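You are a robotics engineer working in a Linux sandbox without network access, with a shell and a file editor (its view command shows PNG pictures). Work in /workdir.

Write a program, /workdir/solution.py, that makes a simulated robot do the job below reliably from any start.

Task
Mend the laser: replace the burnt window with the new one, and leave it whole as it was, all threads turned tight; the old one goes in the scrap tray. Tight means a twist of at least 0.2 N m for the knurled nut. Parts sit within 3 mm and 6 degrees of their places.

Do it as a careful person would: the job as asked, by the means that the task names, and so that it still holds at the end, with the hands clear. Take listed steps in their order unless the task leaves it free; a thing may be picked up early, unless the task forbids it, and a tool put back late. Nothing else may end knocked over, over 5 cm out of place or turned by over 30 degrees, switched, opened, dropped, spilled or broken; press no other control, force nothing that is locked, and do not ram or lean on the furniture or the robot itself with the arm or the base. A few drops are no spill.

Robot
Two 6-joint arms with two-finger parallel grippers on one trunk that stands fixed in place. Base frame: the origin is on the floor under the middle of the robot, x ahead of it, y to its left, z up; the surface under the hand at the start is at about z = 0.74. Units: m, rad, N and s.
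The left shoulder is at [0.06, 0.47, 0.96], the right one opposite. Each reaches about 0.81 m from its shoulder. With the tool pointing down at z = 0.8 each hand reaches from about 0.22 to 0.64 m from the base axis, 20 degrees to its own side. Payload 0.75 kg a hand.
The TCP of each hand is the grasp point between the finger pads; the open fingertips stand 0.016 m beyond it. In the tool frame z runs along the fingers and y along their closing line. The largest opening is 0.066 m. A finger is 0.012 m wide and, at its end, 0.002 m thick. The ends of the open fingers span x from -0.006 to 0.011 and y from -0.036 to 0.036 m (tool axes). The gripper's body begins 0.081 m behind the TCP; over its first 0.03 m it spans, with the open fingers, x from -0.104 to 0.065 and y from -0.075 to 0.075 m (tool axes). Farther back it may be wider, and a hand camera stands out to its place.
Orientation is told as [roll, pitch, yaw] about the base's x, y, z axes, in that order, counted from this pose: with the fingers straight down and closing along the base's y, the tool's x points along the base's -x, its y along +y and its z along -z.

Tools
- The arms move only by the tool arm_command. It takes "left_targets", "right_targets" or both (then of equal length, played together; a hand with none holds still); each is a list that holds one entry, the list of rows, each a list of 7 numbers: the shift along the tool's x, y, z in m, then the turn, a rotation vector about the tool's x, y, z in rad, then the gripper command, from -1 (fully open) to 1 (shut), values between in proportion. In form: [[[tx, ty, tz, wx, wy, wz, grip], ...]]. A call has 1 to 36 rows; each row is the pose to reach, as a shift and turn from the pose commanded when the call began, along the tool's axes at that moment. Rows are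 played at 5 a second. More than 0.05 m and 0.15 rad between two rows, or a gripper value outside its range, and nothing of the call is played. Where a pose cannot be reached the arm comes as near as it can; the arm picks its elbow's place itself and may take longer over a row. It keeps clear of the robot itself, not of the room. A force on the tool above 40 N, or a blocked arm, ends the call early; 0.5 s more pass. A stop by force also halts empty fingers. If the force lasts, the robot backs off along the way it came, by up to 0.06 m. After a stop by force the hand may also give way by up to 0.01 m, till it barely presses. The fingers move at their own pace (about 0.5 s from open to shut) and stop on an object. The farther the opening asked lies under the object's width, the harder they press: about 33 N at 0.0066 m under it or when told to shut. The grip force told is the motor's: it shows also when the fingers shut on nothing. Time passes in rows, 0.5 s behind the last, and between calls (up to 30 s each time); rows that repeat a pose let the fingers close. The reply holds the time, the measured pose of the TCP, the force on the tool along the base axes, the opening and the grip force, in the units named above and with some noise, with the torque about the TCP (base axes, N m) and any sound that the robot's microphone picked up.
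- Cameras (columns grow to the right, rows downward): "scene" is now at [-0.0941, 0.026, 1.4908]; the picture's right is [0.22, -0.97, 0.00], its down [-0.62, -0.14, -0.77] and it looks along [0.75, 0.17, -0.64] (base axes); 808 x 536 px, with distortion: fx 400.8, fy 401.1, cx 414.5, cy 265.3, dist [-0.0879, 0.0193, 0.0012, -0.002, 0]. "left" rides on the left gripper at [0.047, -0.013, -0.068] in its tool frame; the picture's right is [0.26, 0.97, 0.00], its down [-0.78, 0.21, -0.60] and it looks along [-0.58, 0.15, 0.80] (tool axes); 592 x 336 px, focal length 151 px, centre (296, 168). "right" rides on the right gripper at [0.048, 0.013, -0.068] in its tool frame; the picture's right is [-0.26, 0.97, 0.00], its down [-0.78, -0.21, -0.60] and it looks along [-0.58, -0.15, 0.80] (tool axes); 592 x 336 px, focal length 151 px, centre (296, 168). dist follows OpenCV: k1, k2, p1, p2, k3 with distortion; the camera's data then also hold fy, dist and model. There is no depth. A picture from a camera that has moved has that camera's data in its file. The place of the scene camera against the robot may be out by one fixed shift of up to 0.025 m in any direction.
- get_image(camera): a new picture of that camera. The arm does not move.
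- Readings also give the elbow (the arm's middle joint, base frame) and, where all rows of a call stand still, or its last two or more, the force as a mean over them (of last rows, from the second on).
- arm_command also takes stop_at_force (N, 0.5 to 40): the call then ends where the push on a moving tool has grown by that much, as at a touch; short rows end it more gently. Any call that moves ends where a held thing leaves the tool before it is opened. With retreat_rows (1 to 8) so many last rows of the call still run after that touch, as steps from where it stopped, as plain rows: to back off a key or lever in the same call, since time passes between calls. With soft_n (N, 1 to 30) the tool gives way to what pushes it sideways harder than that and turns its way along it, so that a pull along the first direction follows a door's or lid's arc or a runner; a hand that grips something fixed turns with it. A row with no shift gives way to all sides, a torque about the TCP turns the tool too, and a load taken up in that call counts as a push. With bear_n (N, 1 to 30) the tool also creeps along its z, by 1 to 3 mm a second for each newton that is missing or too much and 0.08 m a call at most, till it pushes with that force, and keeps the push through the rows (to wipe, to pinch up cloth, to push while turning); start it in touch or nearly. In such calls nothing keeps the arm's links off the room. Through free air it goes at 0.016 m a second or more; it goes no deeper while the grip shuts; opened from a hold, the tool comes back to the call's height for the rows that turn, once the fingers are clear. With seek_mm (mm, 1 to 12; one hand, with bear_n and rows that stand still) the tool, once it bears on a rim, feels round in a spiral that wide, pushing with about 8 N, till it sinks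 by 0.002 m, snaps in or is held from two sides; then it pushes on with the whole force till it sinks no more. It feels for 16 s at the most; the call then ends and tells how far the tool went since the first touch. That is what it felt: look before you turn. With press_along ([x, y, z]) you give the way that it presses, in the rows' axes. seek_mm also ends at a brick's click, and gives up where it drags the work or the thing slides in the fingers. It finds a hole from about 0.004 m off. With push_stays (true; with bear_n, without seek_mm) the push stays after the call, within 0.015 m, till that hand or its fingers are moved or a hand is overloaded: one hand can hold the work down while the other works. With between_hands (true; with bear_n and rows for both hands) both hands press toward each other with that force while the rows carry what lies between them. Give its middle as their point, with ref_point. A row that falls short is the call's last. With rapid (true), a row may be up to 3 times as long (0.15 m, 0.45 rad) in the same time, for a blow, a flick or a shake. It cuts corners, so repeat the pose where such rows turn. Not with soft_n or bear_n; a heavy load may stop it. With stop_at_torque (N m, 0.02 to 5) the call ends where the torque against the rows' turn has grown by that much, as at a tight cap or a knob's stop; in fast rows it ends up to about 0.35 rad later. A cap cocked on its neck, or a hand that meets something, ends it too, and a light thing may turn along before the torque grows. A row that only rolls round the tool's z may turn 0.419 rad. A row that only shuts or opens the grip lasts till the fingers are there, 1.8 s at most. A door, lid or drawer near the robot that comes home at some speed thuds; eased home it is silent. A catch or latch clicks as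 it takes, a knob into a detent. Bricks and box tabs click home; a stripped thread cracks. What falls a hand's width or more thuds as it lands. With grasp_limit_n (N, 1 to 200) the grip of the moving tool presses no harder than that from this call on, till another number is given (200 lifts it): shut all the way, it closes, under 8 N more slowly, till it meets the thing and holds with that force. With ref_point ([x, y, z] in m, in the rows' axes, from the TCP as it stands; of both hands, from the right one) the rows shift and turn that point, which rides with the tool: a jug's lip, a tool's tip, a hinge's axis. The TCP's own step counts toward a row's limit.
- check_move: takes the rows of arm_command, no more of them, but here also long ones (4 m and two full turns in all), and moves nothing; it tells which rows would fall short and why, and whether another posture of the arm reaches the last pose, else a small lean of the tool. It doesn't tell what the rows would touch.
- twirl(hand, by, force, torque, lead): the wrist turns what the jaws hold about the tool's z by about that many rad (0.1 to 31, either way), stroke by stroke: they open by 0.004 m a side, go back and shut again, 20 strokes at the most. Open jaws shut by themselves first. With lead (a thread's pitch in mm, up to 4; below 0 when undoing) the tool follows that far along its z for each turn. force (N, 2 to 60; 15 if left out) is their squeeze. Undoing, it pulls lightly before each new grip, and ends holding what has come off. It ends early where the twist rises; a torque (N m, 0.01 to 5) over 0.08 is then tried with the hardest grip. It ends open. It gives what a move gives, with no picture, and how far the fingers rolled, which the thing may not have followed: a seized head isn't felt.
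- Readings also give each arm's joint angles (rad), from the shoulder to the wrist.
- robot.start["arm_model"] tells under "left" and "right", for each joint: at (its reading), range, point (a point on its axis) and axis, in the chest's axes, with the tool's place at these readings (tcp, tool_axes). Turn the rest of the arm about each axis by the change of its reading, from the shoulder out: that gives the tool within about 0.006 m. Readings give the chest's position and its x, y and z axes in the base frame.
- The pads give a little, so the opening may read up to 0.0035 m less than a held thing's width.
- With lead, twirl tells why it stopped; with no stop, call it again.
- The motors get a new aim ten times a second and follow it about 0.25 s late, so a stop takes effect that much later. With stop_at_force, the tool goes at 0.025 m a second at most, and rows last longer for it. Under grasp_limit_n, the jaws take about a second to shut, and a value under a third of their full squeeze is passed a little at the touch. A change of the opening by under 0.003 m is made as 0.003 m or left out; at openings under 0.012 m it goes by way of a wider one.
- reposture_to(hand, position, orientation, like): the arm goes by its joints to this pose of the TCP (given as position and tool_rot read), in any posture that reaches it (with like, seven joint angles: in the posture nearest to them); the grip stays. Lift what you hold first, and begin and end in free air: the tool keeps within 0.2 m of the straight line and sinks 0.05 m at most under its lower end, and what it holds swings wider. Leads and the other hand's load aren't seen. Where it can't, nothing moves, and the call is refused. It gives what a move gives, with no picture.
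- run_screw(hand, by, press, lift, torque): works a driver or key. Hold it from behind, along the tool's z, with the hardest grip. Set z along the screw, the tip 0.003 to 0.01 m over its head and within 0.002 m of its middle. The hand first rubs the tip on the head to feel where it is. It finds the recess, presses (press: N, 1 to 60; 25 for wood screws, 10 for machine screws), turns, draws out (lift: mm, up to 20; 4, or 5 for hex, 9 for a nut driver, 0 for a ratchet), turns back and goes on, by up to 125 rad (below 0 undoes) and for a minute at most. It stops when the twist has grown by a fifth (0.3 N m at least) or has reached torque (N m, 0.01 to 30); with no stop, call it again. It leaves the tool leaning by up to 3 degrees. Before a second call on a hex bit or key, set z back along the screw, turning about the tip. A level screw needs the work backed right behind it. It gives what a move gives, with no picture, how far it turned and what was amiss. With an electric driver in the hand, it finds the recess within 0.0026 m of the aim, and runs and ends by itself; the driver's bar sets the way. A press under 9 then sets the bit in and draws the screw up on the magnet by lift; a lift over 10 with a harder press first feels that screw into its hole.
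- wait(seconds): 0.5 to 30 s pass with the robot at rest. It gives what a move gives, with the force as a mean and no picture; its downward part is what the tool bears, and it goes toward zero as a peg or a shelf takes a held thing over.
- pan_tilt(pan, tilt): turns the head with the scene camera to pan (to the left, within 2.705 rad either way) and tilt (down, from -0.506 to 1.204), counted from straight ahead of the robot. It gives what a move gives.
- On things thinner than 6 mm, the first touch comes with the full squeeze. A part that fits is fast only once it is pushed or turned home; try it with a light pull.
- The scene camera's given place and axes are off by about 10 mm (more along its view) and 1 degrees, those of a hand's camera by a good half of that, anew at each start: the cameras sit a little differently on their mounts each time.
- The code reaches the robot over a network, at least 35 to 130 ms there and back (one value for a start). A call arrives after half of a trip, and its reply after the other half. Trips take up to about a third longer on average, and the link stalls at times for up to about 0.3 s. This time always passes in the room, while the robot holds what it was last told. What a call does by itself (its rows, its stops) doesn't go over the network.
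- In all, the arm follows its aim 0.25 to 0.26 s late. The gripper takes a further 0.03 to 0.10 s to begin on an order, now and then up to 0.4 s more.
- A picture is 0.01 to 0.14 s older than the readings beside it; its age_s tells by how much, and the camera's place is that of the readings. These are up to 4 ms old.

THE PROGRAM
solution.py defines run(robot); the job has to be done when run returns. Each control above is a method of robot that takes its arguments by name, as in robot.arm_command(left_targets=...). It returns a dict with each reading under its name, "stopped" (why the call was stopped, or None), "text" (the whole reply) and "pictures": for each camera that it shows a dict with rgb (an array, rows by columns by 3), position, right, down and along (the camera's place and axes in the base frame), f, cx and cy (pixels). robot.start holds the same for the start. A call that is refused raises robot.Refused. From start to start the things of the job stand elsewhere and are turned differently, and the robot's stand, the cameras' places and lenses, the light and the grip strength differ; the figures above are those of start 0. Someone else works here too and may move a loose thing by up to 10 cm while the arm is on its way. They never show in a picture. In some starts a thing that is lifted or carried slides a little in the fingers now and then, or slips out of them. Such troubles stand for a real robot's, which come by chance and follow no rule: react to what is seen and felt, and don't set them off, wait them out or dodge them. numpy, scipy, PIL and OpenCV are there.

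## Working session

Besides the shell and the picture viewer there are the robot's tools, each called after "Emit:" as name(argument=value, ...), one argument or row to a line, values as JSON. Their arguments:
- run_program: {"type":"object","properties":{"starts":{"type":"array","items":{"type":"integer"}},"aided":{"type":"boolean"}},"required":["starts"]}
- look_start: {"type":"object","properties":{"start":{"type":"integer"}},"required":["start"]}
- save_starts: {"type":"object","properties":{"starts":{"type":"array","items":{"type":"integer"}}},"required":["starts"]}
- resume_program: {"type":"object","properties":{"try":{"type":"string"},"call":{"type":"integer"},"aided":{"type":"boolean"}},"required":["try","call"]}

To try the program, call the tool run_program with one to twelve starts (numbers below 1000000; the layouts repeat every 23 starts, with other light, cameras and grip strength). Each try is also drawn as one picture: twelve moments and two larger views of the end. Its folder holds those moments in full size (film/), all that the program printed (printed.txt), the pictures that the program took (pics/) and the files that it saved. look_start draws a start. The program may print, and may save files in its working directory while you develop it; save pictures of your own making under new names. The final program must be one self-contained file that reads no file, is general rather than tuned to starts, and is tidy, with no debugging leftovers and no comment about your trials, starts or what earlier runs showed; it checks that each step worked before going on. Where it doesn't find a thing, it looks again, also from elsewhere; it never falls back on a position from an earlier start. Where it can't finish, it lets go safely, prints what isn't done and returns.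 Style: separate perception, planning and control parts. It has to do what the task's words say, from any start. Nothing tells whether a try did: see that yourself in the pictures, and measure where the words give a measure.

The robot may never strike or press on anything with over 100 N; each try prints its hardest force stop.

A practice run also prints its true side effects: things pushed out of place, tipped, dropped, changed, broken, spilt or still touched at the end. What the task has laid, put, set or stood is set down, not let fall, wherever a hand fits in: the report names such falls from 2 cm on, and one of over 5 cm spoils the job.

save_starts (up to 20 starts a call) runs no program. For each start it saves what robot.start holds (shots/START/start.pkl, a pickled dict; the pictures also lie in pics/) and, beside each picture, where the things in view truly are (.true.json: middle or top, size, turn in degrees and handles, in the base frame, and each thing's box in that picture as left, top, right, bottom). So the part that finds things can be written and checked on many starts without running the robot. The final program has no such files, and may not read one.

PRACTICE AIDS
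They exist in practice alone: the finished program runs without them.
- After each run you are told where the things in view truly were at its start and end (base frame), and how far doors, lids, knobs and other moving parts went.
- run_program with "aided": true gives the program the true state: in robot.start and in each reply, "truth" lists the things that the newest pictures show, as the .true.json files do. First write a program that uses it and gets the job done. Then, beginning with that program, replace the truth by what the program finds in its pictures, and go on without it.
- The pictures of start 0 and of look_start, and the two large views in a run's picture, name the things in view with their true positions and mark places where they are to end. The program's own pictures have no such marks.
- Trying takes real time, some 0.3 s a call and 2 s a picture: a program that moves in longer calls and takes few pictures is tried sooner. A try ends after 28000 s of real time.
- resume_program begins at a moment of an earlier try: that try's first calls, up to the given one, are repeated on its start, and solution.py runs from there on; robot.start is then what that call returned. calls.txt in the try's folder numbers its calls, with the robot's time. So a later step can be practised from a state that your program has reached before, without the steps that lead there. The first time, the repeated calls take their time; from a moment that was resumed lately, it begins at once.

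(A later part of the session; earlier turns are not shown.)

```bash
cd /workdir; wc -l dev/src/*.py; cat dev/src/e_plan.py
```

```text
   243 dev/src/a_geom.py
   159 dev/src/b_model.py
   210 dev/src/c_view.py
   252 dev/src/d_survey.py
   133 dev/src/e_chain.py
   314 dev/src/e_plan.py
   200 dev/src/f_arm.py
   499 dev/src/g_hand.py
   293 dev/src/h_job.py
  2303 total
# ======================================================================
# Planning: what lies where, how to grip it and where to put it
# ======================================================================

# The tool's pose as seen from the middle of the pads' hold on a nut.
FROM_PADS = pose((0, 0, -9 * MM))
NUT_PADS = NUT.tips + FINGERTIP[2] + FROM_PADS[2, 3]
# How far a hand that is at the table may lean: with its camera underneath, and with it on top.
LEANS = (-0.93, 0.68)
# The attitudes in which a nut may be let go, the most upright first.
NUT_RELEASES = [resting(NUT, (way * tilt, 0, 0))
                for tilt, way in grid((0, 0.12, 0.22, PROPPED, np.pi / 2, 1.78, 1.98, np.pi), (1, -1))[1:-1]]


def plate_grip(kind, way, lean=0.25, cant=0.0, along=0.0):
    """The tool's pose on a plate, gripped across; way +1 leans the wrist toward the plate's +y."""
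    return hand_pose((0, along, kind.tips), way * np.pi / 2, (-way * lean, cant, 0)) @ pose(-FINGERTIP)


def nut_grips(P, easy):
    """Grips on a nut that lies at P, with their costs; easy is the yaw that suits the arm.

    The fingers take its head, or both ends of one that lies level. Leaning
    one way to pick a fallen nut up, and the other to set it down, turns it.
    """
    if abs(P[2, 2]) < 0.7:
        ways = [(np.arctan2(P[1, 2], P[0, 2]) + k * np.pi / 2, NUT_HEIGHT / 2 if k % 2 else NUT_PADS)
                for k in range(0, 4, 1 if abs(P[2, 2]) < 0.2 else 2)]
    else:
        ways = [(easy + swing, NUT_PADS) for swing in np.arange(-3, 3.1, 0.5)]
    for (yaw, along), lean in itertools.product(ways, np.arange(-10, 8) * 0.09):
        T = level_pose(carry(P, UP * along), yaw) @ hand_pose((0, 0, 0), 0, (0, lean, 0)) @ FROM_PADS
        T = shifted(T, UP * max(lowest(NUT, P) + 3 * MM - carry(T, FINGER[:2])[:, 2].min(), 0))
        grip = inverse(P) @ T
        awkward = max(3 * lean, -6 * lean) + 5 * by_ends(grip) + 10 * (slant(grip) > 0.1)
        yield abs(wrap(yaw - easy)) + awkward + 10 * least_tilt(NUT, grip), grip


def plate_grips(kind, easy):
    """Grips on a plate, with their costs; easy is the way that suits the arm."""
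    alongs = (0, 0.018, -0.018, 0.034, -0.034) if kind is not NOZZLE else (0, 0.012, -0.012)
    for way, lean, cant, along in grid((1, -1), (0.25, 0.1, 0.4, 0.55, 0, -0.15, -0.3, -0.45),
                                       (0, 0.1, -0.1, 0.16, -0.16), alongs):
        cost = abs(lean - 0.25) + 5 * abs(cant) + 12 * abs(along) + 0.2 * (way != easy)
        yield cost, plate_grip(kind, way, lean, cant, along)


def approach(T, opening):
    """Points that a hand passes on the last of its way to T."""
    points = carry(T, np.vstack([finger_points(opening), PALM]))
    return np.vstack([points - back * T[:3, 2] for back in (0, 0.04, 0.08)])


def slant(grip):
    """The angle between a hand and the upright axis of the part that it grips."""
    return np.arccos(np.clip(-grip[2, 2], -1, 1))


def by_ends(grip):
    """Whether the fingers close along a nut's axis."""
    return abs(grip[2, 1]) > 0.7


def ways_down(kind, grip):
    """The attitudes in which a hand can set a part down, the most upright first."""
    def possible(T):
        return LEANS[0] < np.arctan2(T[2, 0], -T[2, 2]) < LEANS[1] and abs(T[2, 1]) < 0.3
    return (A for A in NUT_RELEASES if possible(A @ grip)) if kind is NUT else [np.eye(4)]


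def least_tilt(kind, grip):
    """How nearly upright a part can be set down once it is gripped so."""
    return min((tilt_of(A) for A in ways_down(kind, inverse(squared(inverse(grip))))), default=np.pi)


def settled(P):
    """The pose that a part takes when it is let go at P: it tips onto its base, or a nut onto its side."""
    tilt = tilt_of(P)
    rest = 0 if tilt < 0.3 else np.pi / 2 if 1.6 < tilt < 2.1 else tilt
    return pose(P[:3, 3], turn(unit(np.cross(UP, P[:3, 2])) * (rest - tilt)) @ P[:3, :3])


def squared(hold):
    """A part's pose in the tool frame once the pads have centred it, with its x along their closing line."""
    if by_ends(inverse(hold)):
        return hold
    x, z = np.array([0, np.copysign(1, hold[1, 0]), 0]), unit(hold[:3, 2] * (1, 0, 1))
    return pose(hold[:3, 3] * (1, 0, 1), np.c_[x, np.cross(z, x), z])


def stroke_pose(arm, place, way):
    """The tool's pose on a nut whose underside is at place, ready for a half turn; way +1 is clockwise.

    Where the arm cannot hold the hand upright, it leans about the pads.
    """
    pads = place + UP * NUT_PADS
    yaw = way * np.pi / 2 - arm.chain.sign * arm.chain.bearing(hand_pose(pads, 0))
    T = hand_pose(pads, yaw) @ FROM_PADS
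    for _ in range(3):
        T = pose(pads, arm.as_true(arm.chain.within_reach(arm.as_read(T), 0.597))[:3, :3]) @ FROM_PADS
    return T


class Part:
    """A thing that can be moved.

    pose is where it was last seen and seat its place on the laser; without is a
    view of the scene from a time when it was surely not on the table, and tried
    holds the tool's poses in the attempts to pick it up since it was last held.
    """

    def __init__(self, name, kind, seat=(0, 0, 0), seated=False, clean=False):
        self.name, self.kind, self.seat, self.seated, self.clean = name, kind, pose(seat), seated, clean
        self.pose, self.without, self.tried, self.half_turns = None, None, [], 0
        self.half = np.max([hull.corners[:, :2] for hull in kind.bulk], axis=(0, 1))
        self.underside = grid(np.linspace(-1, 1, 4) * self.half[0], np.linspace(-1, 1, 9) * self.half[1], [0])


class Bench:
    """What is known of the things on the table."""

    # Where the body of a gripper may be: off the robot, the walls, the leaflet and the table.
    AIRSPACE = np.array([(0.185, -0.545, TABLE_Z + 0.016), (0.66, 0.545, 2)])
    # How much wider than a part the fingers open, and how far they keep from other things.
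    ROOMY, CRAMPED = (16 * MM, 8 * MM), (9 * MM, 1.5 * MM)
    CLOSE, PRESS_OPENING = 18 * MM, 62 * MM

    def __init__(self):
        self.tray = Part("scrap tray", TRAY)
        self.new = Part("new window", WINDOW, (0, 0, BODY_TOP), clean=True)
        self.burnt = Part("burnt window", WINDOW, (0, 0, BODY_TOP), seated=True)
        self.block = Part("air jet block", BLOCK, (0, 0, 93 * MM), seated=True)
        self.nozzle = Part("nozzle", NOZZLE, (0, 0, 107.8 * MM), seated=True)
        self.nuts = [Part("left nut", NUT, (0, STUD_Y, 115 * MM), seated=True),
                     Part("right nut", NUT, (0, -STUD_Y, 115 * MM), seated=True)]
        self.parts = [self.tray, self.new, self.burnt, self.block, self.nozzle, *self.nuts]
        self.bare = None
        self.place_laser(np.eye(4))

    def place_laser(self, laser):
        self.laser = laser
        for part in self.parts:
            if part.seated:
                part.pose = self.seat(part)

    def seat(self, part):
        return self.laser @ part.seat

    def seat_for(self, part, grip, arm):
        """The seat of a plate, turned end for end if the wrist would else lie on the far side."""
        return min((self.seat(part), self.seat(part) @ HALF_TURN), key=lambda P: arm.chain.stretch(P @ grip))

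    @property
    def top(self):
        return TABLE_Z + (LASER_TOP if self.nozzle.seated else STUD_TOP)

    @property
    def plates(self):
        """The plates that are on the studs."""
        return [part for part in self.parts if part.seated and part.kind is not NUT]

    @property
    def stack(self):
        """The height of the uppermost face of the laser."""
        return max([BODY_TOP] + [part.seat[2, 3] + thickness(part.kind) for part in self.plates])

    def _others(self, *parts):
        return [part for part in self.parts if part.pose is not None and part not in parts]

    def loose(self, *without):
        return [part for part in self._others(*without) if not part.seated]

    def laser_things(self, *without):
        return [(BODY, self.laser)] + [(p.kind.shape, p.pose) for p in self._others(*without) if p.seated]

    def buried(self):
        """The plates that lie under another one."""
        return sorted(self.plates, key=lambda plate: plate.seat[2, 3])[:-1]

    def things(self, *without):
        return [(BODY, self.laser)] + [(p.kind.bulk, p.pose) for p in self._others(*without)]

    def solids(self, *without):
        return [(BODY_BULK, self.laser)] + [(p.kind.bulk, p.pose) for p in self._others(*without)]

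    def in_tray(self, part):
        return part.pose is not None and all(abs(carry(inverse(self.tray.pose), part.pose[:3, 3])[:2]) < (0.04, 0.06))

    def on_table(self, part):
        return part.pose is not None and lowest(part.kind, part.pose) < TABLE_Z + 0.04

    def hand_fits(self, arm, part, T, opening, margin):
        """Whether a hand can come to T along its own axis, touching nothing but the part."""
        palm, (low, high) = carry(T, PALM), self.AIRSPACE
        if carry(arm.as_read(T), PALM)[:, 0].min() < low[0] or (palm[:, 1:] < low[1:]).any() or (palm > high - margin).any():
            return False
        return arm.reaches(T, stretch=0.588) and clearance(self.solids(part), approach(T, opening)) > margin

    def neighbours(self, part, points):
        """The other loose things that come close to some points."""
        return [other for other in self.loose(part) if clearance([(other.kind.bulk, other.pose)], points) < self.CLOSE]

    def opening(self, arm, part, P, grip, fits=(ROOMY, CRAMPED)):
        """How far the fingers open for a grip on a part that lies at P; None where they have no room."""
        T, floor = P @ grip, min(TABLE_Z, lowest(part.kind, P))
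        for slack, margin in fits:
            opening = part.kind.width + slack
            if carry(T, finger_points(opening))[:, 2].min() > floor and self.hand_fits(arm, part, T, opening, margin):
                return opening
        return None

    def in_sight(self, part, P, T):
        """Whether a hand at T has a free sight of a part at P."""
        return not hidden(self.things(part), carry(T, LENS), carry(P, [UP * part.kind.level])).any()

    def grips(self, arm, part, P, suits):
        """The tool's possible poses in the frame of a part that lies at P, the easiest first."""
        sign = arm.chain.sign
        options = nut_grips(P, sign * np.pi / 2) if part.kind is NUT else plate_grips(part.kind, sign * np.sign(P[1, 1]))

        def rank(option):
            T = P @ option[1]
            failures = sum(apart(T, other) < 0.02 and T[:3, 0] @ other[:3, 0] > 0.85 for other in part.tried)
            return failures > 1, option[0]
        options = [grip for _, grip in sorted(options, key=rank) if suits(part, grip)]
        for fit, grip in itertools.product((self.ROOMY, self.CRAMPED), options):
            if self.opening(arm, part, P, grip, [fit]):
                if fit is self.CRAMPED or self.in_sight(part, P, backed(P @ grip, 0.08)):
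                    yield grip

    def hovers(self, arm, part, P, heights):
        """Poses from which a hand's camera has a free sight of a place, the nearest first."""
        target, inward = P[:3, 3] + UP * 0.012, unit(np.cross(UP, arm.chain.shoulder - P[:3, 3]))
        leans = (np.zeros(3), 0.3 * inward, 0.6 * inward, (0, 0.35, 0), (0, 0.35, 0) + 0.3 * inward)
        for height, swing in grid(heights, (0, -1.1, 1.1, -2.2, 2.2, 3.1)):
            for lean in leans:
                T = backed(hand_pose(target, arm.chain.sign * (np.pi / 2 + swing), lean), height)
                if self.in_sight(part, P, T) and self.hand_fits(arm, part, T, FULL_OPENING, 0.015):
                    yield T
                    break

    def _sweeps(self, arm, part, T, shift):
        return all(self.hand_fits(arm, part, shifted(T, share * shift), self.PRESS_OPENING, 4 * MM) for share in (0, 0.5, 1))

    def topples(self, arm, part):
        """Ways to push a plate that stands on its edge over onto its base: the tool's pose and its shift."""
        P, corners = part.pose, carry(part.pose, part.kind.shape[0].corners)
        crest, baseward = corners[np.argsort(corners[:, 2])[4:]].mean(axis=0), -unit(P[:3, 2] * (1, 1, 0))
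        flat = carry(level_pose((*crest[:2], TABLE_Z + 5 * MM), yaw_of(P)), part.underside)
        ways = [baseward] if part.kind is NOZZLE else [baseward, -baseward]
        for way in sorted(ways, key=lambda way: -clearance(self.solids(part), flat + 0.03 * way)):
            behind = level_pose(crest - 0.028 * way - 0.016 * UP, yaw_of(P))
            for cant, lean, yaw in grid((0, 0.2, -0.2), (0, 0.25, -0.25), (0, np.pi)):
                T = behind @ hand_pose((0, 0, 0), yaw, (cant, lean, 0)) @ pose(-FINGERTIP)
                if self._sweeps(arm, part, T, 0.055 * way):
                    yield T, 0.055 * way

    def drags(self, arm, part):
        """Ways to draw a plate aside with the fingertips on its top: the tool's pose and its shift, the shortest first."""
        P, others, rim = part.pose, self.solids(part), carry(part.pose, part.underside)
        rim[:, 2] = np.maximum(rim[:, 2], TABLE_Z) + 5 * MM
        least = min(clearance(others, rim), 3 * MM) - 1.5 * MM
        presses = [P @ hand_pose((0, 0, thickness(part.kind)), yaw, (0, lean, 0)) @ pose(-FINGERTIP)
                   for lean, yaw in grid((0, 0.3, -0.3, 0.5, -0.5), (0, np.pi))]
        presses = [T for T in presses if self.hand_fits(arm, part, T, self.PRESS_OPENING, 4 * MM)]
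        for length, angle in grid((0.04, 0.07, 0.1, 0.14), yaw_of(P) + np.arange(12) * np.pi / 6) if presses else ():
            shift = length * np.array([np.cos(angle), np.sin(angle), 0])
            swept = np.vstack([rim + share * shift for share in np.linspace(0.1, 1, 10)])
            if clearance(others, swept) > least and swept[:, 0].min() > min(rim[:, 0].min(), 0.2) - MM:
                yield from itertools.islice(((T, shift) for T in presses if self._sweeps(arm, part, T, shift)), 1)

    @staticmethod
    def suits_laser(part, grip):
        """Whether a part that is held so can be put on the studs."""
        if part.kind is NUT:
            return slant(grip) < 0.1
        lean = (grip[:3, :3].T @ -UP)[:2]
        return -0.45 < lean[0] < -0.15 and abs(lean[1]) < 0.08 and abs(grip[1, 3]) < 0.018

    def _room(self, part, reserved):
        """For each cell of an Overview, how far the bare table reaches around it."""
        free = self.bare.copy()
        for half, T in [(BASE_HALF, self.laser)] + [(p.half, p.pose) for p in self._others(part)] + reserved:
            free &= (abs((Overview.CELLS - T[:2, 3]) @ T[:2, :2]) > half).any(axis=2)
        return cv2.distanceTransform(free.astype(np.uint8), cv2.DIST_L2, 5) * Overview.STEP

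    def spots(self, arm, part, grip, reserved, shared=False, attitude=np.eye(4)):
        """Poses on the bare table at which an arm can put a part down in an attitude, the best first.

        Shared ones lie between the arms. The others keep to the arm's own side,
        to leave the middle free.
        """
        room = self._room(part, reserved)
        places = grid(np.arange(0.27, 0.585, 0.01), np.arange(-0.45, 0.455, 0.01))
        own, other = (np.linalg.norm(places * (1, side) - arm.chain.shoulder[:2], axis=1) for side in (1, -1))
        cost = 4 * np.maximum(own - 0.5, 0) + 4 * np.maximum(0.34 - own, 0)
        cost += 4 * np.maximum(0.3 - places[:, 0], 0) + 2 * np.maximum(places[:, 0] - self.laser[0, 3] - 0.01, 0)
        if shared:
            cost += 3 * np.maximum(other - 0.5, 0)
        else:
            cost += np.maximum(0.66 - other, 0) + 0.3 * np.linalg.norm(places - self.laser[:2, 3], axis=1)
        easy = arm.chain.sign * np.pi / 2 - heading(attitude @ grip)[0]
        options = []
        for swing in np.arange(-3, 5) * np.pi / 4:
            covered = places[:, None] + (part.underside @ turn(UP * (easy + swing)).T)[:, :2]
            least = room[tuple(np.round((covered - Overview.CORNER) / Overview.STEP).astype(int).T)].min(axis=0)
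            total = cost + 0.12 * abs(swing) - 6 * np.minimum(least, 0.042)
            usable = (least > 0.022) & (own < (0.53 if part.kind is NOZZLE else 0.62))
            options += [(total[i], i, easy + swing) for i in np.flatnonzero(usable)]
        options.sort()
        for _, i, yaw in options[:300] + options[300::11]:
            spot = level_pose((*places[i], TABLE_Z), yaw) @ attitude
            if self.hand_fits(arm, part, spot @ grip, part.kind.width + self.ROOMY[0], self.ROOMY[1]):
                yield spot
```

```bash
cd /workdir; cat dev/t_nut.py; cat dev/src/h_job.py
```

```text
import sys; sys.path.insert(0,'/workdir')
from solution import *
import pickle, time
class R: start=pickle.load(open('/workdir/shots/0/start.pkl','rb'))
exec(open('/workdir/dev/rl.py').read().split("def pic(")[0].split("np.set_printoptions")[0].replace("exec(src)",""))
d={}; exec(open('/workdir/runs/047_start316/state10_255.py').read(),d); st=pickle.loads(zlib.decompress(base64.b64decode(d['STATE'])))
j=Job(R); b=j.bench; b.place_laser(st['laser']); b.bare=np.unpackbits(st['bare'])[:190*420].reshape(190,420).astype(bool)
for p,v in zip(b.parts,st['parts']): p.pose,p.seated,p.half_turns=v
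nut=b.nuts[1]; nut.seated=False
def lay(self,spot): self.load.pose=settled(spot); self.load=None; LOG.append(f'{tilt_of(spot)/DEG:.0f}')
Hand.lay=lay
rng=np.random.default_rng(int(sys.argv[1])); A=attitudes(NUT)
for k in range(int(sys.argv[2])):
    x,y=rng.uniform(0.19,0.6),rng.uniform(-0.45,0.45); a=A[rng.choice([1,1,1,1,1,1,1,1]+list(range(26)))]
    P=level_pose((x,y,0.74),rng.uniform(0,6))@a
    if clearance(b.solids(nut),carry(P,NUT_CORNERS))<0: continue
    nut.pose=P; LOG=[]; t=time.time()
    try:
        for _ in range(5):
            if j.is_ready(nut): break
            c=j.any_grip(nut,nut.pose)
            if not c: raise Trouble('no grip')
            T=nut.pose@c[1]; LOG.append(f'{c[0].arm.side[0]}{np.degrees(np.arctan2(T[2,0],-T[2,2])):+.0f}'+'e'*int(by_ends(c[1])))
            c[0].load,c[0].hold=nut,squared(inverse(c[1])); nut.pose=None
            try: j.park(c[0])
            finally: c[0].load=None
        else: LOG.append('LOOP')
    except Trouble as e: LOG.append(str(e).upper())
    print(f'{x:.2f} {y:+.2f} t{tilt_of(P)/DEG:3.0f}',' '.join(LOG),f'{time.time()-t:.1f}s',flush=True)
# ======================================================================
# The job
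# ======================================================================

class Job:
    """Takes the steps in their order, and takes one again when it has not worked out."""

    TRIES = 6

    def __init__(self, robot):
        self.robot, self.bench, self.scout = robot, Bench(), Scout(robot)
        self.hands = [Hand(robot, side, self.bench) for side in ("left", "right")]
        bench = self.bench
        self.steps = [("lay the new window ready", self.lay_ready, bench.new)]
        self.steps += [(f"take off the {part.name}", self.take_off, part) for part in (*bench.nuts, bench.nozzle, bench.block)]
        self.steps += [("put the burnt window into the scrap tray", self.scrap, bench.burnt)]
        self.steps += [(f"put on the {part.name}", self.put_on, part) for part in (bench.new, bench.block, bench.nozzle)]
        self.steps += [(f"screw the {nut.name} tight", self.screw_on, nut) for nut in bench.nuts]
        self.steps += [("leave the burnt window in the scrap tray", self.check_scrap, bench.burnt)]

    def run(self):
        try:
            self.prepare()
            while self.steps:
                self.persist(*self.steps[0])
                self.steps.pop(0)
            print("The laser is mended, and the burnt window lies in the scrap tray.")
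        except (Trouble, self.robot.Refused) as trouble:
            print(f"Stopped: {trouble}. Not done: " + "; ".join(step[0] for step in self.steps) + ".")
        for hand in self.hands:
            self.clear_away(hand)

    # ---- knowing where things are

    def prepare(self):
        bench = self.bench
        for hand in self.hands:
            hand.arm.anchor()
            hand.rest()
        bench.place_laser(self.scout.find_laser(bench.laser_things(), bench.nozzle.seat))
        first = self.fitter(bench.nozzle)
        for hand in sorted(self.hands, key=lambda hand: hand is first):
            hand.calibrate()
            self.alone(hand).get_bearings()
        shift = pose((*-first.arm.offset[:2], 0))
        bench.place_laser(shift @ bench.laser)
        self.scout.error = shift @ self.scout.error
        for hand in self.hands:
            hand.arm.believe(shift @ hand.arm.tool)
        for part in (bench.tray, bench.new):
            self.search(part)

    def survey(self):
        for hand in self.hands:
            hand.rest()
        view = self.scout.view()
        self.bench.bare = Overview(view).bare_table()
        return view

    def hand_views(self, part, P, heights):
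        """Views of a place from the empty hands, the nearer one first."""
        for hand in self.nearest_first(P):
            for T in () if hand.load else self.bench.hovers(hand.arm, part, P, heights):
                yield self.alone(hand).look_from(T)

    def views(self, part, last):
        """The hands' views of the last known place of a part, and of those hidden from the scene camera."""
        x, y = self.bench.laser[:2, 3]
        places = [last[:2, 3], (0.26, 0.15), (0.26, -0.15), (x + 0.07, y - 0.12), (x + 0.07, y + 0.13), (0.4, 0.42), (0.4, -0.42)]
        for P in sorted((pose((*place, TABLE_Z)) for place in places), key=lambda P: apart(P, last)):
            yield from itertools.islice(self.hand_views(part, P, (0.2, 0.26)), 1)

    def inspect(self, part, guess):
        """How surely a part lies near a guess, in whatever way, and its pose. A nut has to show in two views."""
        views, fits, best = [], [], (0.0, None)
        for view in itertools.islice(self.hand_views(part, guess, (0.1, 0.15, 0.22)), 3):
            view.screens += self.bench.things(part)
            views.append(view)
            fits += fit_fallen(view, part, guess, self.bench.laser)
            best = max(((agreement(views, T) if part.kind is NUT else score, T) for score, T in fits),
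                       key=lambda fit: fit[0], default=best)
            if best[0] > 0.74 and len(views) > (part.kind is NUT):
                break
        return best

    def search(self, part, last=None):
        """Finds out where a part lies; one that was lost over the laser may lie on top of that."""
        bench, inspected = self.bench, []
        heights = (0, bench.stack, STUD_TOP) if last is not None and apart(last, bench.laser) < 0.12 else (0,)
        last, scene, best = bench.laser if last is None else last, self.survey(), (0.55, None)
        for view in itertools.chain([scene], self.views(part, last)):
            for guess, plain in suspects(view, part, bench.things(part, bench.tray), heights, last):
                in_the_air = guess[2, 3] > TABLE_Z and apart(guess, bench.laser) > 0.075
                known = not plain and any(np.linalg.norm(gap(guess, other)[0]) < 0.02 for other in inspected)
                if in_the_air or known or unchanged(scene, part.without, part, guess, 0.1 if view is scene else 0.7):
                    continue
                best = max(best, (1.0, guess) if plain else self.inspect(part, guess), key=lambda fit: fit[0])
                inspected.append(guess)
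                if best[0] > 0.6:
                    part.pose = best[1]
                    return
        if best[1] is None:
            raise Trouble(f"the {part.name} is nowhere to be seen")
        part.pose = best[1]

    # ---- who does what

    def nearest_first(self, P):
        return sorted(self.hands, key=lambda hand: hand.arm.chain.radius(P) - 0.02 * hand.sign)

    def fitter(self, part):
        """The hand that is nearest to a part's seat."""
        return self.nearest_first(self.bench.seat(part))[0]

    def alone(self, hand):
        for other in self.hands:
            if other is not hand:
                other.rest()
        return hand

    def holder(self, part):
        return next((hand for hand in self.hands if hand.load is part), None)

    def laser_grip(self, part, P):
        """A grip on a part at P with which its fitter can also put it on the studs."""
        return next(self.bench.grips(self.fitter(part).arm, part, P, self.bench.suits_laser), None)

    def any_grip(self, part, P, suits=lambda part, grip: True):
        """A hand that can get at a part at P, and its grip: the nearer hand, unless the other can turn a nut farther."""
        choices = [(hand, grip) for hand in self.nearest_first(P)
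                   for grip in itertools.islice(self.bench.grips(hand.arm, part, P, suits), 1)]
        return min(choices, key=lambda choice: round(least_tilt(part.kind, choice[1])), default=None)

    def draw_out(self, part):
        """Pushes a plate over, or draws it aside, so that a hand can get at it."""
        for hand in self.nearest_first(part.pose) if part.kind is not NUT else ():
            for behind, shift in self.bench.topples(hand.arm, part) if on_edge(part.pose) else ():
                return self.alone(hand).topple(part, behind, shift)
            for press, shift in () if on_edge(part.pose) else self.bench.drags(hand.arm, part):
                if self.any_grip(part, shifted(part.pose, 0.7 * shift)):
                    return self.alone(hand).drag(part, press, shift)
        raise Trouble(f"no hand can get at the {part.name}")

    def get_hold(self, part):
        """The hand that holds a part, after picking it up if need be."""
        for _ in range(5):
            if self.holder(part):
                return self.holder(part)
            choice = self.any_grip(part, part.pose)
            if choice:
                self.alone(choice[0]).pick(part, choice[1])
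            else:
                self.draw_out(part)
                self.search(part, part.pose)
        raise Trouble(f"no hand gets a hold of the {part.name}")

    def reserved(self):
        """The spots that the heavy plates will need when they come off."""
        bench, taken = self.bench, []
        for plate in (plate for plate in (bench.nozzle, bench.block) if plate.seated):
            fitter = self.fitter(plate)
            spots = bench.spots(fitter.arm, plate, plate_grip(plate.kind, fitter.sign), taken)
            taken = taken + [(plate.half, spot) for spot in itertools.islice(spots, 1)]
        return taken

    def leads_on(self, part, P):
        """Whether its fitter can take a part from P, or a hand can turn a fallen nut a stage farther from there."""
        if upright(P):
            return self.laser_grip(part, P) is not None
        return self.any_grip(part, P, lambda _, grip: least_tilt(NUT, grip) < tilt_of(P) - 0.9) is not None

    def park(self, hand):
        """Sets a hand's load down on the table, as upright as it can."""
        part, grip = hand.load, inverse(hand.hold)
        for attitude in ways_down(part.kind, grip):
            for reserved in (self.reserved(), []):
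                for spot in self.bench.spots(hand.arm, part, grip, reserved, self.fitter(part) is not hand, attitude):
                    if self.leads_on(part, settled(spot)):
                        return hand.lay(spot)
        raise Trouble(f"there is no room for the {part.name}")

    def is_ready(self, part):
        return self.bench.on_table(part) and self.laser_grip(part, part.pose) is not None

    def make_ready(self, part):
        """Moves a loose part by way of the table until its fitter can take it."""
        for _ in range(5):
            if not self.holder(part) and self.is_ready(part):
                return
            self.park(self.get_hold(part))
            if not upright(part.pose):
                self.search(part, part.pose)
        raise Trouble(f"the {part.name} lies awkwardly")

    def fetch(self, part):
        """Gets a loose part into the hand that fits it."""
        fitter = self.fitter(part)
        for _ in range(4):
            if fitter.load is not part or not self.bench.suits_laser(part, inverse(fitter.hold)):
                self.make_ready(part)
                self.alone(fitter).pick(part, self.laser_grip(part, part.pose))
            if fitter.load is part:
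                part.without = self.scout.view()
                return fitter
        raise Trouble(f"the fingers have no room at the {part.name}")

    # ---- the steps

    def lay_ready(self, part):
        """Moves a part within reach of its fitter, unless the whole laser is still in the way."""
        if self.holder(part) or self.any_grip(part, part.pose):
            self.make_ready(part)
        self.survey()

    def take_off(self, part):
        if part.seated:
            part.without, hand = self.scout.view(), self.alone(self.fitter(part))
            hand.unscrew(part) if part.kind is NUT else hand.lift_off(part)
        self.make_ready(part)

    def scrap(self, part):
        if part.seated:
            self.alone(self.fitter(part)).lift_off(part)
        if self.holder(part) or not self.bench.in_tray(part):
            self.get_hold(part).lay_in_tray()

    def put_on(self, part):
        if not part.seated:
            self.fetch(part).put_on()

    def screw_on(self, nut):
        if not nut.seated:
            self.fetch(nut).start_nut()
        self.alone(self.fitter(nut)).tighten(nut)

    def check_scrap(self, part):
        if not self.holder(part):
            self.search(self.bench.tray)
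            self.search(part, part.pose)
        self.scrap(part)

    # ---- when a step has not worked out

    def persist(self, name, step, part):
        for attempt in range(self.TRIES):
            try:
                if attempt:
                    self.recover(part)
                return step(part)
            except Trouble as trouble:
                if attempt == self.TRIES - 1:
                    raise
                print(f"Could not yet {name}: {trouble}.")

    def recover(self, part):
        """Gets the hands into free air and finds out where the part is now."""
        bench, hand = self.bench, self.holder(part)
        if hand and hand.holds():
            if apart(hand.arm.tool @ hand.hold, bench.seat(part)) < 0.01 and part.kind is not NUT:
                hand.slide_off()
            part.seated, part.pose = False, None
            if apart(hand.arm.tool, bench.laser) > 0.1:
                self.search(bench.tray)
            return
        last = hand.arm.tool if hand else part.pose
        for hand in self.hands:
            hand.let_go()
            hand.rise()
        if last is None or apart(last, bench.laser) < 0.1:
            part.seated = self.alone(self.fitter(part)).sees_seated(part)
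        if part.seated:
            part.pose = bench.seat(part)
        else:
            part.pose = last
            self.search(bench.tray)
            self.search(part, last)
            scene = self.scout.view()
            for other in bench.loose(part, bench.tray):
                if apart(other.pose, part.pose) < 0.2 and not unchanged(scene, part.without, other, other.pose):
                    with suppress(Trouble):
                        self.search(other, other.pose)

    def clear_away(self, hand):
        """Sets down whatever is still held, and takes the hand away."""
        for move in (lambda: hand.holds() and self.park(hand), hand.let_go, hand.rest):
            try:
                move()
            except (Trouble, self.robot.Refused) as trouble:
                print(f"While clearing away: {trouble}.")


def run(robot):
    Job(robot).run()
```

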